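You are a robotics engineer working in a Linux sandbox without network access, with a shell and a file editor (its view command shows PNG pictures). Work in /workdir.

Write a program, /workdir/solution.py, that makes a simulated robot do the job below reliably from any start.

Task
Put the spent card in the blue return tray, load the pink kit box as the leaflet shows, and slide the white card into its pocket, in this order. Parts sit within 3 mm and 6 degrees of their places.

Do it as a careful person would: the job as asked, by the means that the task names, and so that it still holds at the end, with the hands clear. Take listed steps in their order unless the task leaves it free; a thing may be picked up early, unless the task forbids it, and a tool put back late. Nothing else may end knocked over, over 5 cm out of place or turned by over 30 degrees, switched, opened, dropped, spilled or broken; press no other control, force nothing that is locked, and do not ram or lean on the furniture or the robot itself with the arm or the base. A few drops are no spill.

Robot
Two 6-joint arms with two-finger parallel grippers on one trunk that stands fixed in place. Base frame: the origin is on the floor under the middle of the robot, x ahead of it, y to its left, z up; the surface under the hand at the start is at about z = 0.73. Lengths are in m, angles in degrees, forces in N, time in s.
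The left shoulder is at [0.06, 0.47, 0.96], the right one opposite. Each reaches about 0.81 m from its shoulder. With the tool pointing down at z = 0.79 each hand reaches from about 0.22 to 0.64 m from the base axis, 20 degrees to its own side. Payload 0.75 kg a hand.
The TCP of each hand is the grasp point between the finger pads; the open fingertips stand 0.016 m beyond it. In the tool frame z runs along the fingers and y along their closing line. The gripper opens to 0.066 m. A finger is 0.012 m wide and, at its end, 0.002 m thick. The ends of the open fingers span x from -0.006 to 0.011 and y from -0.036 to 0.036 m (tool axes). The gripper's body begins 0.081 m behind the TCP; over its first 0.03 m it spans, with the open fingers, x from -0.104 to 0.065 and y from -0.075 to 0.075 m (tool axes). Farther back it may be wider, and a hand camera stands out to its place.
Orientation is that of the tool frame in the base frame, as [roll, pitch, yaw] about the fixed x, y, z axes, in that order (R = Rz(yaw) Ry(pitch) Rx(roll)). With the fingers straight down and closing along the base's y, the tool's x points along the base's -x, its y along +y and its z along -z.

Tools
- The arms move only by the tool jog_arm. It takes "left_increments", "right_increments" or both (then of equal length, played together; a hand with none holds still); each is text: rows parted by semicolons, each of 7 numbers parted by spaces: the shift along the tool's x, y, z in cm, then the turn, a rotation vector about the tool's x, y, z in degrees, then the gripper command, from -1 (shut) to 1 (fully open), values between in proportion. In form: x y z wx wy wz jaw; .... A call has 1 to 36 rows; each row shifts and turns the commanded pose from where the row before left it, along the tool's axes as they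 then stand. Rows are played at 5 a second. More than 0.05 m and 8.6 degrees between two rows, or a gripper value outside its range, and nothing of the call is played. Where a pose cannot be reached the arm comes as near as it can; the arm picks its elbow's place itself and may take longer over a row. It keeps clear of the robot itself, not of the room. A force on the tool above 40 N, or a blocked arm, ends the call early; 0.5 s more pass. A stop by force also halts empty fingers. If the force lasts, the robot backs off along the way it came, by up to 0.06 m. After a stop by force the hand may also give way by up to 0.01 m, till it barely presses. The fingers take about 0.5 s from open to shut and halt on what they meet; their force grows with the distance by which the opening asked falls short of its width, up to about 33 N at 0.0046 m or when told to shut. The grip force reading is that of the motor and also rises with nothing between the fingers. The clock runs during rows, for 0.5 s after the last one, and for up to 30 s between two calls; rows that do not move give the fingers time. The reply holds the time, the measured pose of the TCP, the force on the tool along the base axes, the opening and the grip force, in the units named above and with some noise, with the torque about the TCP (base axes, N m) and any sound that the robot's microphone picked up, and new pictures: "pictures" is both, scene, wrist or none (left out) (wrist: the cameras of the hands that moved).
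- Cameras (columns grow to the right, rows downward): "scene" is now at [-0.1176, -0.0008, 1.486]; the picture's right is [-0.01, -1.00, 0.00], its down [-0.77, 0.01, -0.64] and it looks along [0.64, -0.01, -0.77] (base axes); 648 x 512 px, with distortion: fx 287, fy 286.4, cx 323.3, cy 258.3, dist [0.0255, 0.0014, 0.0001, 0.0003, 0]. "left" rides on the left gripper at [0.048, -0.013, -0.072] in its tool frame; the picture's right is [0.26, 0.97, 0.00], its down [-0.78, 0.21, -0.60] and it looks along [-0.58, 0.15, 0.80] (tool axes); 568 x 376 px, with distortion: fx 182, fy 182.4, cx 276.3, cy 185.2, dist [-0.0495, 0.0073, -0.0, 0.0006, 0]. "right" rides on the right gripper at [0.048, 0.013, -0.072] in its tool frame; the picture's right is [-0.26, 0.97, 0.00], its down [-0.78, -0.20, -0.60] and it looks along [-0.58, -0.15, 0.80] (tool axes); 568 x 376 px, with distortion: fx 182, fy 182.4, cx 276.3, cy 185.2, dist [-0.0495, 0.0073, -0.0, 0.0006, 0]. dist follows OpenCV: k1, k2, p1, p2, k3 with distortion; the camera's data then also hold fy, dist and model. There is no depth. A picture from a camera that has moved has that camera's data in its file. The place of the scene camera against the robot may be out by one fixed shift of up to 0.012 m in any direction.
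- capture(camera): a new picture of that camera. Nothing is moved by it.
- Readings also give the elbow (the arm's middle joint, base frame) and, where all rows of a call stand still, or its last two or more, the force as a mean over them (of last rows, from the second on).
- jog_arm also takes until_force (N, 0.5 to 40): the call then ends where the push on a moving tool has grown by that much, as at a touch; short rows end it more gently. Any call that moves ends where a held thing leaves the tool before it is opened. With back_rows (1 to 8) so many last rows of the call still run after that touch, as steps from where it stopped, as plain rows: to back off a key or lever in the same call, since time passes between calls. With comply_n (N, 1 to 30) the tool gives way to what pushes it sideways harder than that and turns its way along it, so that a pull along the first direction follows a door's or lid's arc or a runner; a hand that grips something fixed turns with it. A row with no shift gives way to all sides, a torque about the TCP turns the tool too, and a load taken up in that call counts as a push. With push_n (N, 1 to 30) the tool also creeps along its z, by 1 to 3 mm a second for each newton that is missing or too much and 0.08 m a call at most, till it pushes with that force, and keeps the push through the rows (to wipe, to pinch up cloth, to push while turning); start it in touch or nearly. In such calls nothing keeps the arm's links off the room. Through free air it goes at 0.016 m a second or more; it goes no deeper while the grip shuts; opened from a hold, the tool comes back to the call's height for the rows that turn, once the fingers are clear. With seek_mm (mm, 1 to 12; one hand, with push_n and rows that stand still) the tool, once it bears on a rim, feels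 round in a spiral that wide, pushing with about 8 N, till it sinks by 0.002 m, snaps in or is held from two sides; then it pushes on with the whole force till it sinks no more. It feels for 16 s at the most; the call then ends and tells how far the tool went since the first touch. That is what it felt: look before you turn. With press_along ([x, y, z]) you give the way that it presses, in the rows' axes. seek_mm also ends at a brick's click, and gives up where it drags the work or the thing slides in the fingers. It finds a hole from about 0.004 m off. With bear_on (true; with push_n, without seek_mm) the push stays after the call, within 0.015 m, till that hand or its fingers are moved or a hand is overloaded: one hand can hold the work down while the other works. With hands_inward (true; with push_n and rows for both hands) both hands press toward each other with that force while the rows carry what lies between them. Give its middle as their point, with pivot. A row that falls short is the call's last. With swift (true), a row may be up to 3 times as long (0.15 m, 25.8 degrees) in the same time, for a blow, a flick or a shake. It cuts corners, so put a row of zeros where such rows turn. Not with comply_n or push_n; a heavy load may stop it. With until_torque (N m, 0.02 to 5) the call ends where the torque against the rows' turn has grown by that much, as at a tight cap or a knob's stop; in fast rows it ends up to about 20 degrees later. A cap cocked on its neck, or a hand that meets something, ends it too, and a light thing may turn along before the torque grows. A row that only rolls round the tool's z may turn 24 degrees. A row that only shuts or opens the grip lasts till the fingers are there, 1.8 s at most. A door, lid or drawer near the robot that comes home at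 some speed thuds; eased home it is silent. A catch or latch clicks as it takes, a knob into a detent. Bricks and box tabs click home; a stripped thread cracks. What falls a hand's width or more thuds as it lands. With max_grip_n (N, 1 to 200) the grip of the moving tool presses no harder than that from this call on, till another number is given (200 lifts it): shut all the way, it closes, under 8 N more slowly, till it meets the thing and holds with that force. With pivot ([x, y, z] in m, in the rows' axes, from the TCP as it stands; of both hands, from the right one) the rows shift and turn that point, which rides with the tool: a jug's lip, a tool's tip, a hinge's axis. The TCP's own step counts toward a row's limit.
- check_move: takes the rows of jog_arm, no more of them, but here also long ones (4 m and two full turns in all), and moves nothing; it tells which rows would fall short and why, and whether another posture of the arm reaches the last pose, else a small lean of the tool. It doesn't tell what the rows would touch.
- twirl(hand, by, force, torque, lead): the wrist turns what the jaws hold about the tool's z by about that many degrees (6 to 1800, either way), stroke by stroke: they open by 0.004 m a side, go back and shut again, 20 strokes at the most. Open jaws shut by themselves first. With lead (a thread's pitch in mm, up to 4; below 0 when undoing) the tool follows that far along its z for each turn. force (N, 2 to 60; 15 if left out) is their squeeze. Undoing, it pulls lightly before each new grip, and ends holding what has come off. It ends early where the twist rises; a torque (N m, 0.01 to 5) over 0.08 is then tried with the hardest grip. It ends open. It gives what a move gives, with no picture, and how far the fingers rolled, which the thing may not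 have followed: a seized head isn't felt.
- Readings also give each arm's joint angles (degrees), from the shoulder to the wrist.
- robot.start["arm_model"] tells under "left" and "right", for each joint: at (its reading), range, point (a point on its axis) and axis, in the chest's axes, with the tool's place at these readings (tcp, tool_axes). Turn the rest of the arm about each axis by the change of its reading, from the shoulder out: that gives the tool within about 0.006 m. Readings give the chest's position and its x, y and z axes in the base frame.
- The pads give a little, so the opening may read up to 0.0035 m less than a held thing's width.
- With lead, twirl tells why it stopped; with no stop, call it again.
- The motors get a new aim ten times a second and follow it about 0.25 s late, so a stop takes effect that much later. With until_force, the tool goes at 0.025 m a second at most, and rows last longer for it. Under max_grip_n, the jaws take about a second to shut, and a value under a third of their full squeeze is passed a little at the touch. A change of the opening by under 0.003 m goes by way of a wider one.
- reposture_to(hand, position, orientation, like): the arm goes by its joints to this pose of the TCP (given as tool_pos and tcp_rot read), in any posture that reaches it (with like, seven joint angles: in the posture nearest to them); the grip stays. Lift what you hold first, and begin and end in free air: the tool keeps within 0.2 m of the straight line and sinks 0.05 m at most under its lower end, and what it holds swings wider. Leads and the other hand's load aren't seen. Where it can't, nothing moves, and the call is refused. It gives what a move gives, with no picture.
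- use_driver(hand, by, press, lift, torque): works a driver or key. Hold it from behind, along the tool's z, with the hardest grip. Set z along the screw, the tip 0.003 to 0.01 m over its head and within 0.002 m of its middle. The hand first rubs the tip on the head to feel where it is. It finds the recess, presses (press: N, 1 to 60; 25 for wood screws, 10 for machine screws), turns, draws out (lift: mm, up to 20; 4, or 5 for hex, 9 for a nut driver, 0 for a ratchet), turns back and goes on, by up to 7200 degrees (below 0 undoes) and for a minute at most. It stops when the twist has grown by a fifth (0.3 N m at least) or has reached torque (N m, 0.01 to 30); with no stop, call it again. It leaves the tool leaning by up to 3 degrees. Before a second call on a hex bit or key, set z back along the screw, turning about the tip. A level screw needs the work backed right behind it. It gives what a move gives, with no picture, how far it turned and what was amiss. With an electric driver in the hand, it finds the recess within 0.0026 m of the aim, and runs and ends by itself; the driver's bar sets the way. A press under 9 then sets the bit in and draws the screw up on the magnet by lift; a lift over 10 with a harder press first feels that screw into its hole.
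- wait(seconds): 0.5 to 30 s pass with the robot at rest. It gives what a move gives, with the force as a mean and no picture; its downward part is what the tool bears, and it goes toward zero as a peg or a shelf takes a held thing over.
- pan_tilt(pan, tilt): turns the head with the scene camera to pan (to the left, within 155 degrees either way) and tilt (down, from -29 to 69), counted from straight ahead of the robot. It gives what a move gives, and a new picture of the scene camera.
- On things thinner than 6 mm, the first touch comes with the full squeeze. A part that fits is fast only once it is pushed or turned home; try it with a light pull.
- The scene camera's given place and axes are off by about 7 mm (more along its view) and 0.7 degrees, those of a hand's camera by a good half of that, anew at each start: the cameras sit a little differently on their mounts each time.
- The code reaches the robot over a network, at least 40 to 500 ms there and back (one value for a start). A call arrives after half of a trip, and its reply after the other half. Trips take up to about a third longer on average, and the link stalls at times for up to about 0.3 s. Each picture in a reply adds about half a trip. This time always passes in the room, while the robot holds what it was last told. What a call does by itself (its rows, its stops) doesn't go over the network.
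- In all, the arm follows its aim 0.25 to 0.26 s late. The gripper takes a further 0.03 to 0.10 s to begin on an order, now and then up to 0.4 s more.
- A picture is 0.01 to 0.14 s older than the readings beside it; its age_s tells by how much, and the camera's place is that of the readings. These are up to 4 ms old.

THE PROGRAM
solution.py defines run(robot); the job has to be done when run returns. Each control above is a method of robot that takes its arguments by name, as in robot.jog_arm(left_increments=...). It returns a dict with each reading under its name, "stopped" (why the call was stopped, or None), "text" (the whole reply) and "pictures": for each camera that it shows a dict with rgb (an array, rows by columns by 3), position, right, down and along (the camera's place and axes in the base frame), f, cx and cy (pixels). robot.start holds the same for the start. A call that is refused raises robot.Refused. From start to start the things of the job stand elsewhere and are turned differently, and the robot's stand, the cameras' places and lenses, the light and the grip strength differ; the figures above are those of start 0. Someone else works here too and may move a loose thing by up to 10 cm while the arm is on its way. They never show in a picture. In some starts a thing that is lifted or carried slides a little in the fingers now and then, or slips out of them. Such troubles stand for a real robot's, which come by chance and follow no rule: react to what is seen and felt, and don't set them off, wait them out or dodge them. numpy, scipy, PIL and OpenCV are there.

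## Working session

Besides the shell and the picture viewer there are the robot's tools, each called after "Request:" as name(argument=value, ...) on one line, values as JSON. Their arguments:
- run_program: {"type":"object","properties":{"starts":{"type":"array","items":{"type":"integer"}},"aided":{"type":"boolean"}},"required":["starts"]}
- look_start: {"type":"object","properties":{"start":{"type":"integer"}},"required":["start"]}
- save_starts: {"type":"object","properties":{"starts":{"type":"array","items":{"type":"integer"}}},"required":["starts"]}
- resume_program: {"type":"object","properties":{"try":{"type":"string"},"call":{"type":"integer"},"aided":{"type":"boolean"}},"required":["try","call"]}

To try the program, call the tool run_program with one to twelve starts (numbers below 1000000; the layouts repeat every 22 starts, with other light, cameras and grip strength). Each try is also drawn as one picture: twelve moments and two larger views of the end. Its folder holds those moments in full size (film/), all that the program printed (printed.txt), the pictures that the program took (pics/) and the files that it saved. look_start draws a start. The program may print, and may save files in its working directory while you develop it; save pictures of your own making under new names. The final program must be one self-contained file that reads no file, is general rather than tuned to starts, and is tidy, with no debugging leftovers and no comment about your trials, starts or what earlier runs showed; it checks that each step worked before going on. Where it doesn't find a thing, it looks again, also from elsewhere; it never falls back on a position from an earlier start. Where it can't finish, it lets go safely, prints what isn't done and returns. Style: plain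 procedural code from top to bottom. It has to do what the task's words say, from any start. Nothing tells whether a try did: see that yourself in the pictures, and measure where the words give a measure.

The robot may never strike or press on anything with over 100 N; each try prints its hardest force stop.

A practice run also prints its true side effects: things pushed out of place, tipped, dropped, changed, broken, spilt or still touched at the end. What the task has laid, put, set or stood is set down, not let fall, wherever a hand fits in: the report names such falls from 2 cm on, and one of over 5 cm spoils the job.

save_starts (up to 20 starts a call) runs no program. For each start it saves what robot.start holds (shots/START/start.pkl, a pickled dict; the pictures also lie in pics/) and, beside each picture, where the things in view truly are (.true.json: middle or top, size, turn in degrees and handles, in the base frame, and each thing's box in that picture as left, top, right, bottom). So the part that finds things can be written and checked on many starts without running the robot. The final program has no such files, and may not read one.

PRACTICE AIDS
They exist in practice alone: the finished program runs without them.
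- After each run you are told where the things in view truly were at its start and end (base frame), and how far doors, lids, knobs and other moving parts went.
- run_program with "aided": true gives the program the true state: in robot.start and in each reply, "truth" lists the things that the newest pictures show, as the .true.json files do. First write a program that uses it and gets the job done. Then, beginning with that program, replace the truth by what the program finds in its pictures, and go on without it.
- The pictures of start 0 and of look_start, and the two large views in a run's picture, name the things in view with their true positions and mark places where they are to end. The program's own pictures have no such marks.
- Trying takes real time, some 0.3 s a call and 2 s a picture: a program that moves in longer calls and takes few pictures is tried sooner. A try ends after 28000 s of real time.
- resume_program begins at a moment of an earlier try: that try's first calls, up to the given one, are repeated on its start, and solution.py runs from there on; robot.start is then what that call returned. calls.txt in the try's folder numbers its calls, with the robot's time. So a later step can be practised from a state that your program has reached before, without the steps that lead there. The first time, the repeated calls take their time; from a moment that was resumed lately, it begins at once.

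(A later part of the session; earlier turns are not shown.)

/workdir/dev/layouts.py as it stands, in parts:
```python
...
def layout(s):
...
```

```bash
cd /workdir && cat src/40_find.py src/50_grasps.py src/60_steps.py
```

```text
# ---------------------------------------------------------------- finding things

# The circles that show on each part: radius and height, a little inside the chamfered corners.
CIRCLES = {"pin": [(0.0148, 0.0003), (0.0148, 0.0067), (0.0096, 0.0496)],
           "stopper": [(0.0135, 0.0002), (0.0135, 0.0118), (0.0112, 0.0335)],
           "bump stop": [(0.0198, 0.0003), (0.0195, 0.0297), (0.0037, 0.0457)]}
FLATS = np.array([(np.cos(a * DEG), np.sin(a * DEG)) for a in (30, 90, 150)])


def within_part(kind, points):
    inside = False
    for k, (radius, low, high) in enumerate(PIECES[kind]):
        flat = points[..., :2]
        out = np.abs(flat @ FLATS.T).max(-1) if (kind, k) == ("stopper", 0) else np.linalg.norm(flat, axis=-1)
        inside = inside | ((out < radius - 0.0005) & (points[..., 2] > low + 0.0005) & (points[..., 2] < high - 0.0005))
    return inside


def part_edges(kind, eye):
    edges = [ring(radius, z, ANY, 12 if radius < 0.005 else 36, kind == "stopper" and z < 0.02) for radius, z in CIRCLES[kind]]
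    for k, (radius, low, high) in enumerate(PIECES[kind]):
        if (kind, k) == ("stopper", 0):
            radius, angles = radius / np.cos(30 * DEG), np.arange(6) * 60 * DEG
        elif np.hypot(eye[0], eye[1]) > 1.5 * radius:
            angles = np.arctan2(eye[1], eye[0]) + np.array([1, -1]) * np.arccos(radius / np.hypot(eye[0], eye[1]))
        else:
            continue
        slant = np.hypot(eye[0], eye[1]) / np.linalg.norm(eye)
        for c, s in zip(np.cos(angles), np.sin(angles)):
            edges.append(segment((radius * c, radius * s, low + 0.001), (radius * c, radius * s, high - 0.001),
                                 (c, s, 0), ANY, int((high - low) * slant / 0.0025) + 1))
    edges = np.vstack(edges)
    rays = edges[:, :3] + np.geomspace(0.0015, 0.045, 12)[:, None, None] * unit(eye - edges[:, :3])
    return edges[~within_part(kind, rays).any(0)]


def block_edges(size, eye, kind):
    """The outline of a block as seen from a point."""
    half, middle, edges = np.array(size) / 2, np.array([0, 0, size[2] / 2]), []
    for along, first, second in ((0, 1, 2), (1, 2, 0), (2, 0, 1)):
        for s, t in itertools.product((1, -1), (1, -1)):
            facing = [sign * (eye - middle)[axis] > half[axis] for sign, axis in ((s, first), (t, second))]
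            if facing[0] != facing[1] and half[along] > 0.005:
                out = np.eye(3)[first] * s + np.eye(3)[second] * t
                end = np.eye(3)[along] * (half[along] - 0.004)
                edges.append(segment(middle + out * half - end, middle + out * half + end, out, kind))
    return np.vstack(edges)


def hidden(points, eye, blocks):
    """Which points lie behind one of the blocks."""
    frames, halves = blocks
    start = frames[:, :3, :3] @ points.T + frames[:, :3, 3:]
    way = (frames[:, :3, :3] @ eye + frames[:, :3, 3])[:, :, None] - start + 1e-9
    a, b = (-halves[:, :, None] - start) / way, (halves[:, :, None] - start) / way
    return (np.maximum(np.minimum(a, b).max(1), 0) < np.minimum(np.maximum(a, b).min(1), 1)).any(0)


def screens(but=None):
    """The blocks that may hide a thing from a camera."""
    blocks = [block((-0.14, -0.19, 0), (0.14, 0.19, FOAM - 0.002)), block((-0.158, -0.112, 0.137), (-0.155, 0.112, 0.152))]
    blocks += [block((-0.158, y - 0.014, 0.137), (-0.155, y + 0.014, 0.178)) for y in (0.098, -0.098)] + box_walls()
    for thing in things:
        if thing is not but:
            blocks += blocks_of(thing, pose_of(thing))
    return stacked(blocks)


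def model_of(kind, pose, blocks=None):
    """The edges of that kind of thing that show from a point, when it is near the pose."""
    def model(eye, reach=None):
        if kind in NESTS:
            edges = part_edges(kind, eye)
        else:
            edges = block_edges(SIZES[kind], eye, BLUE if kind == "tray" else ANY)
        return edges if blocks is None else edges[~hidden(apply(pose, edges[:, :3]), apply(pose, eye), blocks)]
    return model


def edge_field(view, blur):
    """For each pixel, how clear an edge is there and which way it runs, as a vector of twice its angle."""
    if ("field", blur) not in view:
        image = cv2.GaussianBlur(view["image"], (0, 0), 0.7)
        light = cv2.GaussianBlur(image.mean(2), (0, 0), 2)[..., None] + 15
        across, down = (cv2.Sobel(image, -1, dx, 1 - dx, scale=1 / 8) / light for dx in (1, 0))
        xx, yy, xy = (across * across).mean(2), (down * down).mean(2), (across * down).mean(2)
        field = np.dstack([xx - yy, 2 * xy]) * (cv2.erode(view["free"], np.ones((3, 3))) / (xx + yy + 0.022 ** 2))[..., None]
        view["field", blur] = cv2.GaussianBlur(field, (0, 0), blur) if blur else field
    return view["field", blur]


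def agreement(view, pose, model, moves, blur=0):
    """For each small move of the model, the sum of how well its edges lie on the picture's; and their number."""
    edges, _, normal, _ = drawn(view, pose, model(apply(inverse(pose), view["pose"][:3, 3])))
    if not len(edges):
        return np.zeros(len(moves)), 0
    swing = np.cross(moves[:, None, 3:], np.eye(3))
    relative = inverse(view["pose"]) @ pose
    turns = ((np.eye(3) + swing + swing @ swing / 2) @ relative[:3, :3].T).astype(np.float32)
    points = edges[:, :3].astype(np.float32) @ turns + apply(relative, moves[:, None, :3]).astype(np.float32)
    field = look_up(edge_field(view, blur), project(view, points))
    doubled = np.column_stack([normal[:, 0] ** 2 - normal[:, 1] ** 2, 2 * normal[:, 0] * normal[:, 1]])
    return (field * doubled).sum((1, 2)), len(edges)


def match(views, kind, guess, spread, blocks=None, draws=1200):
    """Search around the guess for the pose that suits the pictures best, and refine it."""
    model, tries = model_of(kind, guess, blocks), np.zeros((1, 6))
    for width, blur in ((1.0, 2.0), (0.3, 1.0), (0.1, 0)):
        tries = np.vstack([tries, tries[DICE.integers(len(tries), size=draws)] + DICE.normal(size=(draws, 6)) * width])
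        sums = [agreement(view, guess, model, tries @ spread.T, blur) for view in views]
        merit = sum(s for s, _ in sums) / max(sum(n for _, n in sums), 1) - 0.004 * np.square(tries).sum(1)
        tries = tries[np.argsort(-merit)[:12]]
    found = fit(views, model, guess, spread, (3, 2, 2), guess @ twist(spread @ tries[0]))
    sums = [agreement(view, found["pose"], model_of(kind, found["pose"], blocks), np.zeros((1, 6))) for view in views]
    seen = sum(n for _, n in sums)
    return dict(found, seen=seen, clear=float(sum(s[0] for s, _ in sums)) / max(seen, 25))
# ---------------------------------------------------------------- choosing grasps

BACK = 0.045
# Where each kind is gripped: along it, how high, its width there, and what speaks against that place.
HOLDS = {"pin": [(0, 0.039, 0.02, 0)], "stopper": [(0, 0.025, 0.024, 0)],
         "bump stop": [(0, 0.021, 0.04, 0), (0, 0.0425, 0.008, 3)],
         "divider": [(-x, 0.084, 0.003, 40 * x) for x in (0, 0.03, 0.055, 0.075, 0.095)],
         "spent card": [(-x, 0.064, 0.001, 25 * x) for x in (0, 0.03, 0.06)],
         "white card": [(-x, 0.064, 0.001, 25 * x) for x in (0, 0.03, 0.06)]}
TILTS = (0, 8, 16, 24, 32, 39, 46, 53, 59, 64, -16, -32)
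SYMMETRY = {"pin": 10, "bump stop": 10, "stopper": 60, "divider": 180, "spent card": 180, "white card": 180}
NO_GOOD = -100


def grasps_of(kind):
    """All the ways to hold that kind, each with the thing's pose in the tool's frame."""
    grasps = []
    for hand, (x, z, width, cost), tilt in itertools.product(HANDS, HOLDS[kind], TILTS):
        if kind in NESTS or 0 <= tilt <= 46:
            for spin in range(0, 60, 10) if kind == "stopper" else (0,):
                tool = turn("z", spin) @ shift(x, 0, z) @ pointing(0, tilt) @ shift(*-PAD)
                grasps.append(dict(hand=hand, kind=kind, pose=inverse(tool), width=width,
                                   cost=cost + (tilt / 40) ** 2 + (tilt < 0)))
    return grasps


def opening_for(grasp):
    return min(grasp["width"] + 0.018, OPEN)


def comfort(q):
    """How well the arm can steer in this posture, and how far it is from its joints' limits: zero at best."""
    a = q / DEG
    cramped = np.maximum([(32 - a[2]) / 8, (30 - a[4]) / 7, (a[4] - 100) / 8, (a[1] - 61) / 3], 0)
    return -np.square(cramped).sum() - (a[3] / 110) ** 4 - (a[5] / 125) ** 4 - (a[3] / 150) ** 2 - (a[5] / 150) ** 2


def best_tool(grasp, place, blocks):
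    """The best tool pose that has the thing at the place, and its merit. The way up and the way back count too."""
    hand, held, found = grasp["hand"], inverse(grasp["pose"]), []
    lying = lean_of(place["pose"]) > 45
    step = SYMMETRY[grasp["kind"]]
    for spin in range(0, 360, step):
        tool = place["pose"] @ turn("z", spin) @ held
        if lying and abs(tool[2, 1]) > 0.1:
            continue
        q = joints_for(hand, tool)
        if q is not None:
            found.append((comfort(q), spin, tool, q))
    best = NO_GOOD, None
    for ease, _, tool, q in sorted(found, reverse=True):
        if ease <= best[0]:
            break
        others = [joints_for(hand, p) for p in (shift(0, 0, place["lift"]) @ tool, tool @ shift(0, 0, -BACK))]
        if any(other is None for other in others):
            continue
        gap = 0.012
        for posture in [q] + others:
            if gap > 0.001:
                gap = min(gap, clearance(hand, posture, opening_for(grasp), blocks))
        merit = min(ease, comfort(others[0])) - ((0.012 - gap) * 300) ** 2
        if gap > 0.001 and merit > best[0]:
            best = merit, tool
    return best


def spot(x, y, lift=0.02):
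    return dict(pose=shift(x, y, 0), lift=lift, depth=0.003, at="table")


def spots_for(thing):
    """Where a thing may change hands or be gripped anew: free places on the table, or the air for plates."""
    if thing["kind"] not in NESTS:
        return [dict(pose=world["base"] @ shift(0.36, 0, 1.0) @ turn("z", 90), lift=0, at="air")]
    others = [t["pose"][:2, 3] for t in things if t is not thing and t["at"] == "table"]
    places = [(-0.232, y) for y in (0, 0.06, -0.06, 0.12, -0.12, -0.18, -0.26)] + [(-0.215, y) for y in (-0.33, -0.42, -0.5)]
    return [spot(*p) for p in places if all(np.linalg.norm(p - other) > 0.06 for other in others)]


def plan(thing, goal):
    """The best first leg of the thing's way to the goal: merit, grasp, tool pose to take it at, and where it goes."""
    blocks = obstacles(None, [thing])
    grasps = sorted(grasps_of(thing["kind"]), key=lambda g: g["cost"])
    places = [dict(pose=thing["pose"], lift=lift_of(thing)), goal] + spots_for(thing)
    memo = {}

    def tool_at(g, p):
        if (g, p) not in memo:
            memo[g, p] = best_tool(grasps[g], places[p], blocks)
        return memo[g, p]

    def leg(a, b, least):
        best = least, None
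        for g, grasp in enumerate(grasps):
            if -grasp["cost"] > best[0] and tool_at(g, a)[0] - grasp["cost"] > best[0]:
                merit = tool_at(g, a)[0] + tool_at(g, b)[0] - grasp["cost"]
                if merit > best[0]:
                    best = merit, g
        return best

    merit, g = leg(1, 0, NO_GOOD / 2)
    best = merit, g, 1
    for p in range(2, len(places)):
        second, g2 = leg(1, p, best[0] + DETOUR)
        if g2 is not None:
            first, g = leg(0, p, best[0] + DETOUR - second)
            if g is not None:
                best = first + second - DETOUR, g, p
                #DBG world['g2'] = grasps[g2]
    merit, g, p = best
    return (merit, None, None, None) if g is None else (merit, grasps[g], tool_at(g, 0)[1], places[p])


DETOUR = 5


def lift_of(thing):
    return {"divider": 0.03, "white card": 0.03, "spent card": 0.055}.get(thing["kind"], 0.02)
# ---------------------------------------------------------------- taking and putting

def resting_spread(thing, mm):
    """How far a thing at rest may be from where it is thought to be."""
    level = inverse(thing["pose"]) @ shift(*thing["pose"][:3, 3])
    if thing["kind"] in NESTS:
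        return spread_of((mm, mm, 2), (0.1, 0.1, 2 + mm if thing["kind"] == "stopper" else 0.1), level)
    return spread_of((mm, mm, 1), (1.5, 0.3, 0.5 + mm / 4))


def locate(thing, views, mm):
    found = match(views, thing["kind"], thing["pose"], resting_spread(thing, mm), screens(thing))
    #DBG dbg('  locate', thing["kind"], fmt(found["pose"]), 'moved', fmt(inverse(thing["pose"]) @ found["pose"]), found["seen"], '%.2f %.2f' % (found["share"], found["clear"]), world['res'])
    if found["clear"] > 0.4:
        thing["pose"] = found["pose"]
    return found["clear"] > 0.4


def check_hold(hand, slide=1.0):
    """Measure how the thing sits in the fingers."""
    thing = arms[hand]["held"]
    view = look(hand)
    tool = view["pose"] @ inverse(mount_of(hand))
    spread = spread_of((2 * slide, 0.6, 2 * slide), (1, 3 * slide, 1.5), inverse(thing["pose"]) @ shift(*PAD))
    found = match([view], thing["kind"], tool @ thing["pose"], spread, screens(thing))
    #DBG dbg('  hold', thing["kind"], fmt(found["pose"]), 'moved', untwist(inverse(tool) @ found["pose"] @ inverse(thing["pose"])) * [1e3, 1e3, 1e3, 57, 57, 57], found["seen"], '%.2f %.2f' % (found["share"], found["clear"]), 'w %.1f' % (arms[hand]["width"] * 1e3), world['res'])
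    if found["clear"] > 0.4 and thing["kind"] in NESTS:
        thing["pose"] = inverse(tool) @ found["pose"]
    return found["clear"] > 0.4


def take(thing, grasp, tool):
    hand = grasp["hand"]
    relative, views = inverse(thing["pose"]) @ tool, []
    grip(hand, opening_for(grasp), rest=0)
    travel(hand, tool @ shift(0, 0, -BACK))
    for back, mm in ((0.02, 6), (0, 2)):
        views.append(look(hand))
        if thing["at"] == "table":
            locate(thing, views, mm)
        goal = thing["pose"] @ relative @ shift(0, 0, -back)
        glide(hand, goal)
    settle(hand, goal, 0.0015)
    #DBG look(hand)
    grip(hand, 0)
    lift = lift_of(thing)
    held = inverse(tool_of(hand)) @ thing["pose"]
    held = shift(0, -apply(held, apply(inverse(grasp["pose"]), PAD) * [1, 0, 1] * (thing["kind"] not in NESTS) + [0, 0, 0.03] * np.array(thing["kind"] in NESTS))[1], 0) @ held
    thing.update(at="hand", hand=hand, pose=held, width=grasp["width"])
    arms[hand]["held"] = thing
    check_hold(hand)
    glide(hand, shift(0, 0, lift) @ tool_of(hand), free=False)
    #DBG check_hold(hand)


def let_go(hand, at):
    thing = arms[hand]["held"]
    thing.update(pose=pose_of(thing), at=at)
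    arms[hand]["held"] = None
    grip(hand, min(thing["width"] + 0.014, OPEN))
    glide(hand, tool_of(hand) @ shift(0, 0, -BACK), free=False)


def put(hand, place):
    thing = arms[hand]["held"]
    merit, tool = best_tool(thing, place, obstacles(hand))
    if tool is None:
        raise Trouble(f"the {hand} hand cannot bring the {thing['kind']} to its place")
    goal = tool @ thing["pose"]

    def over(height):
        return shift(0, 0, height) @ goal @ inverse(thing["pose"])

    travel(hand, over(place["lift"]))
    check_hold(hand)
    settle(hand, over(place["depth"] + 0.007), 0.0015, thing["pose"][:3, 3], 2)
    check_hold(hand, 0.5)
    settle(hand, over(place["depth"] + 0.007), 0.001, thing["pose"][:3, 3], 3)
    for height in (place["depth"] - 0.004, 0, -0.003, -0.006):
        glide(hand, over(height), 0.003, free=False)
        #DBG dbg('  down', height, fmt(inverse(goal) @ pose_of(thing)), _LOG[-1][hand + '_contact_force'])
    #DBG check_hold(hand)
    let_go(hand, place["at"])
    #DBG look(hand)
```

```bash
cd /workdir && cat dev/e5.py dev/harness.py dev/off.py dev/layouts.py dev/feas.py pr.sh; ls runs shots; ls runs/011_start4 runs/011_start4/* | head -60
```

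```text
def from_truth():
    T0={}
    for t in _LOG[0]['truth']: T0.setdefault(t['name'],[]).append(t)
    B=np.array(T0['spent card'][0]['centre'])*[1,1,0]+[.152,0,.73]; world['B']=B
    names={'flanged pin':'pin','hex stopper':'stopper','bump stop':'bump stop','divider':'divider','order card':'white card','spent card':'spent card'}
    for n,k in names.items():
        for t in T0[n]:
            things.append(dict(kind=k,at='table' if k!='spent card' else 'box',pose=shift(*(np.r_[t['centre'][:2],t['foot_top_z'][0]]-B))@turn('z',t['yaw']+(90 if k in('divider','stopper') else 0))))
    t=T0['blue return tray'][0];things.append(dict(kind='tray',at='table',pose=shift(*(np.r_[t['top'][:2],.73]-B))@turn('z',t['yaw'])))
def tell(kind):
    n={'pin':'flanged pin','stopper':'hex stopper','white card':'order card'}.get(kind,kind)
    dbg('  truth',[(np.round((np.r_[t['centre'][:2],t['foot_top_z'][0]]-world['B'])*1e3).tolist(),t['yaw'],t['tilt']) for t in truth() if t['name']==n])
def run(robot):
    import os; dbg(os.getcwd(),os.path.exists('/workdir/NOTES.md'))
    begin(robot); get_ready(); from_truth()
    for k,p in (('stopper',NESTS['stopper'][0]),('pin',NESTS['pin'][0]),('bump stop',NESTS['bump stop'][0]),('divider',(0,.055))):
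        goal=dict(pose=shift(*p,FOAM-.01),lift=.022,depth=.01,at='box') if k in NESTS else dict(pose=shift(*p,.088),lift=.11,depth=FOAM-.088,at='box')
        (m,g,tool,pl),t=max(((plan(t,goal),t) for t in things if t['kind']==k and t['at']=='table'),key=lambda a:a[0][0])
        while True:
            dbg('PLAN',k,m,g['hand'],g['width'],fmt(tool),fmt(pl['pose']))
            go_home(OTHER[g['hand']])
            take(t,g,tool); tell(k); put(g['hand'],pl); tell(k)
            if pl is goal: break
            m,g,tool,pl=plan(t,goal)
    go_home('left'); go_home('right'); head_view()

import pickle as _pk, time as _time, traceback as _tb, sys as _sys
_LOG=[]
class _Rec:
    def __init__(s,robot):
        s._r=robot; s.start=robot.start; s.Refused=robot.Refused; _LOG.append(dict(robot.start,call='start',args={},tag='start'))
    def __getattr__(s,name):
        def f(**k):
            fr=_sys._getframe(1); st=[]
            while fr and len(st)<9 and fr.f_code.co_name not in('run','_main'): st.append(fr.f_code.co_name); fr=fr.f_back
            snap=_pk.dumps(({a:b for a,b in world.items() if a not in('robot','views')},arms,things))
            t0=_time.time(); r=getattr(s._r,name)(**k); r['wall']=_time.time()-t0
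            _LOG.append(dict(r,call=name,args=k,state=snap,tag='<'.join(st),cal={h:(a['cal'].copy(),a['mount'].copy()) for h,a in arms.items()},base=world.get('base'),head=world.get('head'),
                things=[{a:(b.copy() if isinstance(b,np.ndarray) else b) for a,b in t.items()} for t in things]))
            return r
        return f
def dbg(*a): print(f'[{len(_LOG)-1}]',*a)
def fmt(P): return '(%.1f %.1f %.1f | yaw %.1f lean %.1f)'%(*(P[:3,3]*1e3),yaw_of(P),lean_of(P))
def truth(): 
    return next((r['truth'] for r in reversed(_LOG) if r.get('truth')),[])
np.set_printoptions(suppress=True,linewidth=200,precision=2)
_main=run
def run(robot):
    t=_time.process_time(); w=_time.time()
    try: _main(_Rec(robot))
    except Exception: print(_tb.format_exc())
    finally:
        _pk.dump(_LOG,open('log.pkl','wb')); print('cpu',_time.process_time()-t,'wall',_time.time()-w,'calls',len(_LOG),'pics',sum(len(r.get('pictures',())) for r in _LOG)); print(' \n'*3000)
def restore(rundir,k):
    """dev only: take up the state that an earlier try had just before its call k+1"""
    L=_pk.load(open('/workdir/runs/'+rundir+'/log.pkl','rb')); st=L[k+1]['state']
    w,a,t=_pk.loads(st); world.update(w); arms.update(a); things[:]=t; _LOG[0]['truth0']=L[0].get('truth0',L[0].get('truth'))
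"""offline helpers: load a run's log into the solution's state"""
import sys,glob,pickle,types,numpy as np,cv2
sys.path.insert(0,'/workdir'); sys.path.insert(0,'/workdir/dev')
from show import load,rdir
from montage import mont
S=types.ModuleType('S')
exec(compile(''.join(open(f).read() for f in sorted(glob.glob('/workdir/src/*.py'))).replace('#DBG ',''),'SRC','exec'),S.__dict__)
S.dbg=print
S.fmt=lambda P:'(%.1f %.1f %.1f | yaw %.1f lean %.1f)'%(*(P[:3,3]*1e3),S.yaw_of(P),S.lean_of(P))
globals().update({k:v for k,v in S.__dict__.items() if not k.startswith('__')})
np.set_printoptions(suppress=True,linewidth=200,precision=2)
def state(L,i,calfrom=None):
    r=L[i]; c=L[calfrom if calfrom is not None else min(i+1,len(L)-1)]
    S.world.update(base=c['base'],head=c['head'])
    for h in HANDS:
        S.arms[h]=dict(shoulder=np.array([0.06,0.47*SIDE[h],0.96]),cal=c['cal'][h][0].copy(),mount=c['cal'][h][1],held=None,sights=[],settled=True,jaw=1.)
    for k in range(i+1):
        if 'left_tool_pos' in L[k] or 'right_tool_pos' in L[k]: note(L[k])
    S.things[:]=[dict(t) for t in r.get('things',[])]
    for t in S.things:
        if t['at']=='hand': S.arms[t['hand']]['held']=t
def getview(L,i,cam,calfrom=None):
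    state(L,i,calfrom); p=L[i]['pictures'][cam]
    if cam=='scene': return as_view(p,S.world['head'])
    v=as_view(p,tool_of(cam)@mount_of(cam))
    for s in finger_solids(S.arms[cam]['width']): blank(v,v['free'],apply(inverse(mount_of(cam)),s))
    return dict(v,hand=cam,q=S.arms[cam]['q'])
def rectify(v,origin,ex,ey,xr,yr,ppm=5000,grid=.01,gamma=1):
    xs=np.arange(*xr,1/ppm); ys=np.arange(*yr,1/ppm)[::-1]
    P=np.array(origin)+xs[None,:,None]*np.array(ex)+ys[:,None,None]*np.array(ey)
    uv=pixels(v,P).astype(np.float32)
    im=cv2.remap(v['rgb'],uv[...,0],uv[...,1],cv2.INTER_CUBIC)[:,:,::-1]
    im=(255*(im/255.)**gamma).astype(np.uint8).copy()
    for x in np.arange(np.ceil(xr[0]/grid)*grid,xr[1],grid):
        u=int((x-xr[0])*ppm); cv2.putText(im,'%d'%round(x*1e3),(u-8,12),0,.4,(0,255,0),1)
        for y in np.arange(np.ceil(yr[0]/grid)*grid,yr[1],grid):
            w=int((yr[1]-y)*ppm); cv2.circle(im,(u,w),1,(0,255,0),-1); cv2.putText(im,'%d'%round(y*1e3),(0,w+4),0,.4,(0,255,0),1)
    return im
def crop(v,centre,half=50,sc=6,pts=(),gamma=1):
    c=np.round(centre).astype(int); M=np.array([[sc,0,-(c[0]-half)*sc],[0,sc,-(c[1]-half)*sc]],float)
    im=cv2.warpAffine(v['rgb'][:,:,::-1],M,(2*half*sc,2*half*sc),flags=cv2.INTER_CUBIC)
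    im=(255*(im/255.)**gamma).astype(np.uint8).copy()
    for k,P in enumerate(pts):
        for u in np.array(P).reshape(-1,2): cv2.circle(im,tuple(np.clip(M@[*u,1],-9999,9999).round().astype(int)),1,((0,0,255),(0,255,0),(255,100,0),(0,255,255))[k%4],-1)
    return im
def save(ims,cols,sc=1,name='a'): mont(ims,cols,f'/workdir/tmp/{name}.png',sc)
def truths(L,i=0):
    T0={}
    for t in L[i]['truth']: T0.setdefault(t['name'],[]).append(t)
    return T0
import json,glob,numpy as np
def layout(s):
    best={}
    for f in sorted(glob.glob(f'/workdir/shots/{s}/pics/*.true.json')):
        d=json.load(open(f)); T=[v for v in d.values() if isinstance(v,list)][0] if isinstance(d,dict) else d
        for t in T:
            best.setdefault((t['name'],tuple(t.get('centre',t.get('top')))),t)
    out={}
    for t in best.values(): out.setdefault(t['name'],[]).append(t)
    return out
if __name__=='__main__':
    for s in range(22):
        T=layout(s); print(s,[len(T.get(n,[])) for n in ('flanged pin','hex stopper','bump stop','divider','order card')],[n for n in T if n not in('flanged pin','hex stopper','bump stop','divider','order card','spent card','kit box','picking tray','return tray','blue return tray')], T['spent card'][0]['centre'], T['picking tray'][0]['centre'],T['picking tray'][0]['yaw'])
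    print({n:T[n] for n in T if 'stand' in n or 'rack' in n})
import sys,time; sys.path.insert(0,'/workdir/dev')
from off import *
from layouts import layout
def setup(s):
    T=layout(s); B=np.array(T['spent card'][0]['centre'])*[1,1,0]+[.152,0,.73]
    L=load(7) if 'L7' not in globals() else L7; globals()['L7']=L
    state(L,62); S.world['base']=shift(*-B)
    for h in HANDS: S.arms[h]['cal'][:]=0
    S.things.clear()
    names={'flanged pin':'pin','hex stopper':'stopper','bump stop':'bump stop','divider':'divider','order card':'white card','spent card':'spent card'}
    for n,k in names.items():
        for t in T[n]:
            S.things.append(dict(kind=k,at='table',pose=shift(*(np.r_[t['centre'][:2],t['foot_top_z'][0]]-B))@turn('z',t['yaw']+(90 if k in('divider','stopper') else 0))))
    t=T['blue return tray'][0];S.things.append(dict(kind='tray',at='table',pose=shift(*(np.r_[t['top'][:2],.73]-B))@turn('z',t['yaw'])))
    return B
def tilt(g): return int(round(np.arctan2(-g['pose'][0,2],-g['pose'][2,2])/DEG))
def desc(g): return '%s%d%s'%(g['hand'][0].upper(),tilt(g),'s' if g['width']==.008 else '' if g['kind'] in NESTS else '@%d'%(1e3*apply(inverse(g['pose']),PAD)[0]))
if __name__=='__main__':
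  for s in [int(a) for a in sys.argv[1:]] or range(22):
    B=setup(s); t0=time.time(); out=[]
    S.things[:]=[t for t in S.things if t['kind']!='spent card']
    goals=[(k,dict(pose=shift(*p,NEST_FLOOR),lift=.02)) for k in NESTS for p in NESTS[k]]+[('divider',dict(pose=shift(0,y,.088),lift=.11)) for y in SLOTS[::-1]]+[('white card',dict(pose=shift(-.153,0,.14)@turn('z',90),lift=.055))]
    for k,goal in goals:
        c=[(plan(t,goal),t,S.world.get('g2')) for t in S.things if t['kind']==k and t['at']=='table']
        (m,g,tool,pl),t,g2=max(c,key=lambda a:a[0][0])
        out.append('FAIL' if g is None else '%s%s(%.0f)'%(desc(g),'' if pl is goal else '>'+desc(g2),-m))
        t.update(at='box',pose=goal['pose'])
    print(s,B[:2],' '.join(out),'%.0fs'%(time.time()-t0),flush=True)
#!/bin/bash
# print log of run N (default newest)
cd /workdir/runs; n=${1:-$(ls | tail -1 | cut -c1-3)}
for d in $(printf %03d $((10#$n)))_*${2:+start$2}; do echo "== $d"; grep -v '^ *$' $d/printed.txt | cut -c1-${W:-260}; done
runs:
003_start6
004_start6
005_start4
005_start6
006_start6
007_start4
008_start4
009_start4
010_start4
011_start4

shots:
0
1
10
11
12
13
14
15
16
17
18
19
2
20
21
22
23
3
4
5
6
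7
8
9
runs/011_start4/calls.txt
runs/011_start4/film.png
runs/011_start4/log.pkl
runs/011_start4/printed.txt
runs/011_start4/solution.py

runs/011_start4:
calls.txt
film
film.png
log.pkl
pics
printed.txt
solution.py

runs/011_start4/film:
00_0s.png
01_18s.png
02_41s.png
03_60s.png
04_84s.png
05_108s.png
06_137s.png
07_176s.png
08_208s.png
09_250s.png
10_295s.png
11_316s.png

runs/011_start4/pics:
000_left.json
000_left.png
000_right.json
000_right.png
000_scene.json
000_scene.png
001_right.json
001_right.png
002_left.json
002_left.png
006_scene.json
006_scene.png
009_right.json
009_right.png
011_right.json
011_right.png
014_right.json
014_right.png
016_right.json
016_right.png
019_right.json
019_right.png
021_right.json
021_right.png
026_left.json
026_left.png
028_left.json
028_left.png
031_left.json
031_left.png
```

View /workdir/start0/pics/000_scene.png

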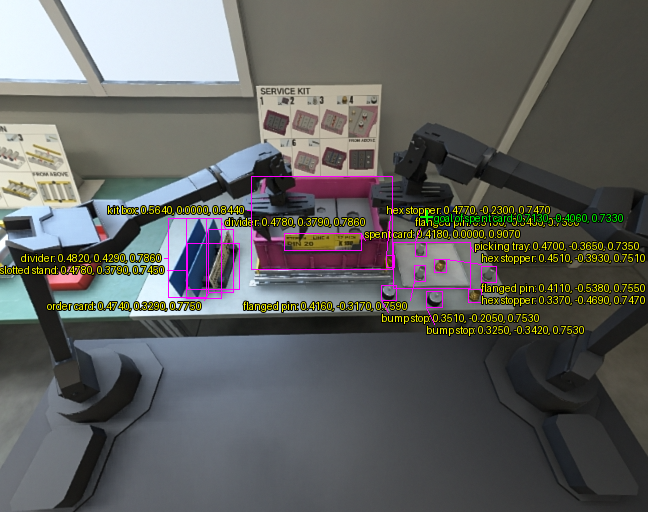

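```bash
cd /workdir && cat dev/show.py montage.py; ls runs/011_start4/pics | grep png | tr '\n' ' '; python3 - <<'E'
import sys; sys.path.insert(0,'dev')
from layouts import layout
import json
T=layout(4)
for n in T: print(n, T[n][0])
E
./pr.sh 11 | head -120
```

```text
import sys,pickle,cv2,glob,numpy as np
sys.path.insert(0,'/workdir')
from montage import mont
def rdir(run):
    a=str(run).split('.')
    return sorted(glob.glob(f'/workdir/runs/{int(a[0]):03d}_*'+(f'start{a[1]}' if len(a)>1 else '')))[0]
def load(run): return pickle.load(open(rdir(run)+'/log.pkl','rb'))
if __name__=='__main__':
    L=load(sys.argv[1]); cols=int(sys.argv[2]); sc=float(sys.argv[3]); ims=[]
    for a in sys.argv[4:]:
        c={'l':'left','r':'right','s':'scene'}[a[-1]]; i=int(a[:-1])
        im=L[i]['pictures'][c]['rgb'][:,:,::-1].copy()
        cv2.putText(im,a,(3,15),0,0.5,(0,0,255),1); ims.append(im)
    mont(ims,cols,'/workdir/tmp/a.png',sc)
import cv2,sys,numpy as np
def mont(ims,cols,out,scale=1):
    ims=[cv2.resize(i,None,fx=scale,fy=scale,interpolation=cv2.INTER_CUBIC if scale>1 else cv2.INTER_AREA) for i in ims]
    h=max(i.shape[0] for i in ims);w=max(i.shape[1] for i in ims)
    rows=(len(ims)+cols-1)//cols
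    M=np.zeros((rows*h,cols*w,3),np.uint8)
    for k,i in enumerate(ims):
        M[k//cols*h:k//cols*h+i.shape[0],k%cols*w:k%cols*w+i.shape[1]]=i
    cv2.imwrite(out,M)
000_left.png 000_right.png 000_scene.png 001_right.png 002_left.png 006_scene.png 009_right.png 011_right.png 014_right.png 016_right.png 019_right.png 021_right.png 026_left.png 028_left.png 031_left.png 033_left.png 036_left.png 038_left.png 043_left.png 045_left.png 049_left.png 051_left.png 053_left.png 056_left.png 059_left.png 069_left.png 073_left.png 077_right.png 079_right.png 086_right.png 089_right.png 091_right.png 095_right.png 098_right.png 107_right.png 110_right.png 116_left.png 118_left.png 124_left.png 127_left.png 129_left.png 131_left.png 135_left.png 142_left.png 146_left.png 150_right.png 152_right.png 155_right.png 157_right.png 159_right.png 162_right.png 165_right.png 171_right.png 175_right.png 178_left.png 180_left.png 183_left.png 185_left.png 187_left.png 189_left.png 193_left.png 200_left.png 203_left.png 206_scene.png spent card {'name': 'spent card', 'centre': [0.418, 0.0, 0.907], 'size': [0.21, 0.001, 0.074], 'yaw': -90.0, 'tilt': 2, 'foot_top_z': [0.87, 0.944], 'box': [123, 149, 309, 201]}
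blue return tray {'name': 'blue return tray', 'top': [0.648, -0.389, 0.733], 'size': [0.223, 0.098], 'yaw': -85.0}
divider {'name': 'divider', 'centre': [0.588, 0.435, 0.786], 'size': [0.003, 0.262, 0.096], 'yaw': -100.0, 'tilt': 0, 'foot_top_z': [0.738, 0.834], 'box': [374, 175, 456, 269]}
flanged pin {'name': 'flanged pin', 'centre': [0.334, -0.367, 0.755], 'size': [0.03, 0.03, 0.05], 'yaw': -111.0, 'tilt': 0, 'foot_top_z': [0.73, 0.78], 'box': [-17, 28, 23, 54]}
hex stopper {'name': 'hex stopper', 'centre': [0.336, -0.106, 0.747], 'size': [0.031, 0.027, 0.034], 'yaw': -149.0, 'tilt': 0, 'foot_top_z': [0.73, 0.764], 'box': [162, 59, 187, 82]}
bump stop {'name': 'bump stop', 'centre': [0.528, -0.365, 0.757], 'size': [0.04, 0.04, 0.046], 'yaw': -79.0, 'tilt': 0, 'foot_top_z': [0.734, 0.78], 'box': [41, 145, 64, 157]}
order card {'name': 'order card', 'centre': [0.571, 0.335, 0.775], 'size': [0.21, 0.001, 0.074], 'yaw': -10.0, 'tilt': 1, 'foot_top_z': [0.738, 0.812], 'box': [358, 173, 405, 237]}
kit box {'name': 'kit box', 'centre': [0.564, 0.0, 0.844], 'size': [0.396, 0.308, 0.148], 'yaw': -90.0, 'tilt': 0, 'foot_top_z': [0.77, 0.917], 'box': [37, 121, 361, 301]}
picking tray {'name': 'picking tray', 'centre': [0.47, -0.365, 0.735], 'size': [0.215, 0.185, 0.01], 'yaw': -90.0, 'tilt': 0, 'foot_top_z': [0.73, 0.74], 'box': [-17, 64, 108, 165]}
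return tray {'name': 'return tray', 'centre': [0.648, -0.389, 0.752], 'size': [0.235, 0.11, 0.045], 'yaw': -85.0, 'tilt': 0, 'foot_top_z': [0.73, 0.775]}
== 011_start4
[0] /workdir/runs/011_start4 True
[31] PLAN stopper -8.630130159466697 left 0.024 (-236.9 -103.7 32.7 | yaw 141.0 lean 134.0) (70.0 0.0 95.6 | yaw 0.0 lean 0.0)
[33]   locate stopper (-230.9 -106.3 -1.5 | yaw -59.4 lean 0.0) moved (1.9 2.5 -1.5 | yaw -0.4 lean 0.0) 114 0.71 0.67 ('nobox', 0, 0.0)
[35]   locate stopper (-231.6 -105.8 -0.9 | yaw -58.7 lean 0.0) moved (-0.9 -0.4 0.6 | yaw 0.7 lean 0.0) 227 0.79 0.66 ('nobox', 0, 0.0)
[36]     settle [-1.33 -1.17  0.1 ]
[37]     settle [-0.21 -0.73  0.07]
[40]   hold stopper (-231.9 -105.2 -0.7 | yaw -58.7 lean 0.3) moved [ 0.23  0.11 -0.59 -0.24 -0.01  0.19] 89 0.89 0.71 w 22.2 ('nobox', 0, 0.0)
[42]   hold stopper (-232.8 -103.1 10.2 | yaw -58.8 lean 1.8) moved [-0.25  0.18  0.61  0.26  0.84 -0.2 ] 89 0.85 0.80 w 22.2 ('nobox', 0, 0.0)
[42]   truth [([-235.0, -104.0, 11.0], -149.0, 1), ([-234.0, -175.0, 0.0], 85.0, 0), ([-197.0, -243.0, 0.0], -23.0, 0)]
[44]   hold stopper (65.4 -2.2 110.5 | yaw -60.7 lean 1.4) moved [-0.06 -0.26  0.11 -0.16  0.53  0.84] 90 0.88 0.73 w 22.2 (133, 0.78, array([ 0.81, -0.67, -0.54]), array([-0.02, -0.08, -0.07]))
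[44]     settle [-4.59 -2.24 -0.64]
[45]     settle [-1.89 -2.35 -1.93]
[46]     settle [-2.54  0.2  -1.95]
[47]   hold stopper (66.9 0.4 105.8 | yaw -59.8 lean 3.2) moved [-0.34  0.08  0.68  0.2   2.19 -0.42] 90 0.84 0.73 w 22.1 (126, 0.75, array([ 0.22, -0.16,  0.01]), array([ 0.22, -0.16, -0.05]))
[47]     settle [-3.08  0.4  -2.05]
[48]     settle [-1.55  1.78 -1.98]
[49]     settle [-0.46  2.57 -1.77]
[50]     settle [ 0.52  0.93 -0.34]
[51]   down 0.006 (-0.4 0.4 7.0 | yaw -0.3 lean 0.2) [-5.6, 4.0, 1.2]
[52]   down 0 (0.1 0.8 1.6 | yaw 0.2 lean 0.0) [2.1, -0.6, 0.9]
[53]   down -0.003 (1.7 1.6 1.1 | yaw 0.2 lean 0.8) [5.8, -4.7, 6.6]
[54]   down -0.006 (2.3 1.7 0.7 | yaw 0.1 lean 1.3) [5.1, -4.1, 9.2]
[55]   hold stopper (71.1 -0.4 96.9 | yaw -59.1 lean 0.8) moved [-0.45 -0.15 -0.56 -0.63  2.25 -0.54] 61 0.90 0.72 w 22.2 (108, 0.68, array([ 0.97, -0.09, -0.03]), array([ 0.53, -0.09,  0.05]))
[58]   truth [([70.0, 0.0, 97.0], -148.0, 0), ([-234.0, -175.0, 0.0], 85.0, 0), ([-197.0, -243.0, 0.0], -23.0, 0)]
[58] PLAN pin -6.709403630915875 right 0.02 (-54.0 -430.9 51.0 | yaw -179.0 lean 180.0) (-232.0 -60.0 0.0 | yaw 0.0 lean 0.0)
[61]   locate pin (-56.7 -428.2 6.3 | yaw 31.0 lean 0.0) moved (1.6 2.2 2.3 | yaw 0.0 lean 0.0) 90 0.86 0.80 ('nobox', 0, 0.0)
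[63]   locate pin (-57.0 -428.2 7.2 | yaw 31.0 lean 0.1) moved (-0.2 0.2 0.9 | yaw -0.0 lean 0.0) 183 0.84 0.82 ('nobox', 0, 0.0)
[64]     settle [0.84 1.85 0.46]
[65]     settle [-1.54  0.54 -0.45]
[66]     settle [-2.03  0.74 -0.31]
[67]     settle [-1.36  1.16 -0.11]
[68]     settle [ 0.61 -0.31 -0.02]
[71]   hold pin (-56.1 -428.7 5.8 | yaw 31.0 lean 0.5) moved [-1.29 -0.36  1.46 -0.18  0.45 -0.01] 68 0.96 0.85 w 18.7 ('nobox', 0, 0.0)
[73]   hold pin (-57.7 -429.6 22.5 | yaw 31.0 lean 0.9) moved [-0.39 -0.12  0.64 -0.03  0.32  0.01] 68 0.84 0.76 w 18.7 ('nobox', 0, 0.0)
[73]   truth [([-236.0, -367.0, 0.0], -111.0, 0), ([-113.0, -239.0, 0.0], -47.0, 0), ([-59.0, -432.0, 22.0], 31.0, 0)]
[76]   hold pin (-228.9 -61.2 17.9 | yaw -179.9 lean 1.6) moved [ 0.83 -0.17  0.05 -0.05 -2.57  0.03] 65 0.75 0.74 w 18.7 ('nobox', 0, 0.0)
[76]     settle [ 3.09 -1.19  2.38]
[77]     settle [ 4.08 -1.44  0.25]
[78]     settle [ 0.26 -1.44 -0.27]
[79]   hold pin (-231.6 -61.5 10.1 | yaw 180.0 lean 0.6) moved [ 0.17  0.53 -0.96  0.58  0.01  0.01] 64 0.83 0.80 w 18.7 ('nobox', 0, 0.0)
[79]     settle [ 0.37 -1.54  0.02]
[80]     settle [-1.56 -3.61 -1.02]
[81]     settle [-1.02 -0.33 -0.2 ]
[82]     settle [ 0.49 -0.82 -0.11]
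[83]   down -0.001 (-1.0 0.3 0.9 | yaw -0.2 lean 0.1) [1.5, 0.3, 6.3]
[84]   down 0 (-1.1 0.3 0.9 | yaw -0.2 lean 0.1) [0.8, 0.0, 7.5]
[85]   down -0.003 (-1.4 0.2 0.8 | yaw -0.2 lean 0.2) [0.5, -0.9, 8.2]
[86]   down -0.006 (-2.3 -0.6 0.4 | yaw -0.2 lean 0.3) [-0.5, -2.7, 10.4]
[87]   hold pin (-230.3 -58.9 -2.1 | yaw 179.8 lean 1.9) moved [-2.29 -0.59  2.54 -0.6   1.73 -0.01] 68 0.90 0.88 w 18.7 ('nobox', 0, 0.0)
[90]   truth [([-236.0, -367.0, 0.0], -111.0, 0), ([-113.0, -239.0, 0.0], -47.0, 0), ([-229.0, -58.0, 0.0], -180.0, 0)]
[90] PLAN pin -1.2067125079557555 left 0.02 (-233.0 -57.0 45.2 | yaw 150.0 lean 146.1) (70.0 110.0 95.6 | yaw 0.0 lean 0.0)
[94]   locate pin (-225.4 -57.9 -1.5 | yaw 179.8 lean 1.9) moved (-4.9 -1.0 0.5 | yaw -0.0 lean 0.0) 110 0.86 0.69 ('nobox', 0, 0.0)
[96]   locate pin (-226.0 -57.8 -1.2 | yaw 179.8 lean 1.9) moved (0.5 -0.1 0.3 | yaw -0.0 lean 0.0) 220 0.86 0.71 ('nobox', 20, 1.0)
[97]     settle [-1.07 -1.63  0.63]
[98]     settle [-0.44 -1.6   0.2 ]
[99]     settle [ 0.56 -1.46  0.22]
[100]     settle [ 1.93 -1.12  0.37]
[101]     settle [ 2.01 -0.8   0.32]
[104]   hold pin (-226.4 -57.1 -0.8 | yaw 179.8 lean 2.8) moved [ 0.93  0.1  -1.15 -0.   -0.84  0.03] 86 0.79 0.78 w 19.1 ('nobox', 0, 0.0)
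[106]   hold pin (-227.9 -56.5 15.8 | yaw 179.9 lean 2.9) moved [ 0.2   0.04 -0.28 -0.02 -0.6   0.04] 87 0.79 0.72 w 19.1 ('nobox', 0, 0.0)
[106]   truth [([-236.0, -367.0, 0.0], -111.0, 0), ([-113.0, -239.0, 0.0], -47.0, 0), ([-231.0, -57.0, 16.0], -179.0, 1)]
[108]   hold pin (64.8 107.9 111.4 | yaw -160.3 lean 4.9) moved [-1.61  0.05  0.48  0.1   4.08 -0.13] 89 0.88 0.71 w 19.1 (112, 0.93, array([ 0.46,  0.01, -0.67]), array([ 0.23,  0.08, -0.34]))
[108]     settle [-5.21 -2.12 -0.37]
[109]     settle [-2.2  -1.58 -1.15]
[110]     settle [-2.19 -1.36 -1.01]
[111]   hold pin (67.4 108.5 109.1 | yaw -160.0 lean 1.5) moved [-0.28  0.19  0.16  0.3   0.75 -0.44] 92 0.87 0.72 w 19.1 (107, 0.99, array([-0.37,  0.11,  0.08]), array([-0.39,  0.09, -0.12]))
[111]     settle [-2.6  -1.55 -1.06]
[112]     settle [ 0.25 -0.74  0.77]
[113]     settle [-0.34 -0.8   0.36]
[114]   down 0.006 (0.3 -0.2 0.6 | yaw -0.0 lean 0.2) [5.0, -3.8, 1.3]
[115]   down 0 (0.5 -0.1 -0.3 | yaw 0.0 lean 0.1) [0.3, -1.3, 1.9]
[116]   down -0.003 (-0.9 1.0 -1.5 | yaw -0.3 lean 0.5) [4.4, -3.4, 9.2]
[117]   down -0.006 (-0.9 1.2 -1.5 | yaw 0.0 lean 0.4) [-10.7, 8.7, 3.7]
[118]   hold pin (71.2 109.0 94.3 | yaw -159.8 lean 1.0) moved [-0.63  0.18  0.51  0.25  1.19 -0.37] 42 0.76 0.57 w 19.1 (95, 0.96, array([-0.24,  0.29, -0.45]), array([-0.14,  0.24, -0.2 ]))
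[121]   truth [([-236.0, -367.0, 0.0], -111.0, 0), ([-113.0, -239.0, 0.0], -47.0, 0), ([71.0, 110.0, 94.0], -159.0, 0)]
[121] PLAN bump stop -3.8191923235113387 right 0.008 (-42.4 -364.8 55.0 | yaw 151.0 lean 156.0) (40.0 -110.0 95.6 | yaw 0.0 lean 0.0)
[124]   locate bump stop (-40.9 -364.9 4.6 | yaw -79.0 lean 0.0) moved (0.2 1.0 0.6 | yaw 0.0 lean 0.0) 88 0.90 0.72 ('nobox', 0, 0.0)
[126]   locate bump stop (-41.2 -364.7 5.0 | yaw -79.0 lean 0.0) moved (-0.3 -0.2 0.4 | yaw -0.0 lean 0.0) 173 0.89 0.77 ('nobox', 0, 0.0)
[127]     settle [-1.64  0.9  -0.24]
[128]     settle [ 0.63  0.41 -0.07]
[131]   hold bump stop (-39.9 -364.2 6.6 | yaw -78.8 lean 1.0) moved [-0.72 -0.11 -1.44  0.32 -0.92 -0.37] 60 0.90 0.91 w 6.7 ('nobox', 0, 0.0)
[133]   hold bump stop (-40.7 -364.5 24.8 | yaw -78.9 lean 1.2) moved [ 0.14 -0.   -0.44 -0.06 -0.25  0.06] 60 0.85 0.88 w 6.7 ('nobox', 0, 0.0)
[133]   truth [([-41.0, -365.0, 22.0], -79.0, 0), ([-76.0, -520.0, 0.0], -121.0, 0)]
[135]   hold bump stop (41.3 -114.1 109.8 | yaw -30.7 lean 1.2) moved [-0.07 -0.07  0.17 -0.11  0.36  0.1 ] 60 0.88 0.82 w 6.7 (142, 0.87, array([-0.43,  1.2 ,  0.57]), array([-0.22, -0.08, -0.22]))
[135]     settle [ 1.35 -4.05 -0.85]
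[136]     settle [ 0.57 -1.23 -2.34]
[137]     settle [ 0.46 -0.09 -0.95]
[138]   hold bump stop (40.5 -110.1 109.4 | yaw -30.2 lean 0.4) moved [ 0.01 -0.07 -0.04 -0.22  0.13  0.21] 60 0.85 0.76 w 6.7 (142, 0.87, array([-0.5 ,  0.01, -0.08]), array([-0.29, -0.07, -0.16]))
[138]     settle [ 0.47 -0.07 -0.96]
[139]     settle [ 0.73 -0.39  0.04]
[140]   down 0.006 (0.1 -0.3 3.9 | yaw -0.1 lean 0.1) [3.0, 1.7, 2.0]
[141]   down 0 (0.2 -0.1 0.3 | yaw -0.1 lean 0.2) [3.2, 1.8, 2.4]
[142]   down -0.003 (0.4 0.2 -0.8 | yaw 0.0 lean 0.3) [3.3, 1.2, 5.9]
[143]   down -0.006 (0.5 0.5 -0.9 | yaw 0.0 lean 0.3) [1.7, 1.6, 6.7]
[144]   hold bump stop (40.1 -109.8 94.6 | yaw -30.0 lean 0.5) moved [-0.03  0.   -0.03 -0.11  0.49  0.12] 39 0.90 0.75 w 6.7 (121, 0.83, array([-0.02, -0.21,  0.02]), array([-0.16, -0.1 , -0.11]))
[147]   truth [([39.0, -110.0, 94.0], -30.0, 0), ([-76.0, -520.0, 0.0], -121.0, 0)]
[147] PLAN divider -4.510204473767808 left 0.003 (-74.9 451.4 100.5 | yaw 170.0 lean 164.0) (0.0 55.0 88.0 | yaw 0.0 lean 0.0)
[150]   locate divider (22.3 432.2 8.1 | yaw -9.9 lean 0.3) moved (4.7 -2.0 0.1 | yaw 0.1 lean 0.3) 138 0.97 0.91 ('nobox', 4, 1.0)
[152]   locate divider (21.8 432.3 8.1 | yaw -9.9 lean 0.3) moved (-0.5 -0.1 0.0 | yaw -0.0 lean 0.2) 276 0.96 0.91 ('nobox', 0, 0.0)
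[153]     settle [ 0.23 -1.17  0.15]
[156]   hold divider (22.0 431.6 9.0 | yaw -10.0 lean 0.5) moved [-0.03  0.25 -0.53 -0.08 -0.25  0.11] 41 0.88 0.89 w 2.1 ('nobox', 2, 1.0)
[158]   hold divider (20.8 430.9 34.8 | yaw -10.3 lean 0.5) moved [ 0.23  0.3  -0.57  0.   -0.65  0.09] 41 1.00 0.88 w 2.1 ('nobox', 15, 1.0)
[158]   truth [([17.0, 434.0, 32.0], -100.0, 0), ([10.0, 385.0, 8.0], -100.0, 0)]
[160]   hold divider (4.6 61.0 199.4 | yaw 2.0 lean 1.3) moved [ 0.01  0.34 -0.72  0.08 -0.12 -0.08] 41 1.00 0.95 w 2.1 (386, 0.96, array([0.85, 0.19, 0.21]), array([0.36, 0.05, 0.31]))
[160]     settle [ 4.62  5.73 25.76]
[161]     settle [ 2.18  1.54 -0.29]
[162]     settle [ 1.23  0.37 -0.32]
[163]   hold divider (1.1 52.9 111.3 | yaw -0.4 lean 0.7) moved [-0.03  0.19 -0.11  0.87  0.22  0.21] 21 1.00 0.79 w 2.1 (234, 0.85, array([-0.03,  1.63,  0.77]), array([-0.05,  1.1 ,  0.62]))
[163]     settle [ 1.44 -0.29 -0.33]
[164]     settle [-0.19  0.79 -0.7 ]
[165]     settle [0.4  0.37 0.81]
[166]   down 0.013600000000000004 (0.3 1.1 15.5 | yaw 0.2 lean 0.3) [2.9, -2.4, 3.8]
[167]   down 0 (0.9 -0.3 3.1 | yaw 0.1 lean 0.3) [1.6, -1.3, 2.2]
[168]   down -0.003 (1.1 -0.8 -0.0 | yaw -0.0 lean 0.3) [-0.5, -0.1, 0.8]
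[169]   down -0.006 (1.3 -0.5 -4.8 | yaw -0.1 lean 0.2) [2.8, -2.5, 1.3]
[170]   hold divider (0.7 54.0 82.9 | yaw -0.4 lean 0.2) moved [-0.18  0.14 -0.38  0.12  0.41  0.33] 1 1.00 0.04 w 2.1 (173, 0.8, array([-0.45,  0.99,  0.86]), array([-0.52,  0.89,  0.74]))
[173]   truth [([-2.0, 55.0, 74.0], -90.0, 0), ([10.0, 385.0, 8.0], -100.0, 0)]
cpu 23.488869399 wall 406.5506970882416 calls 176 pics 64
```

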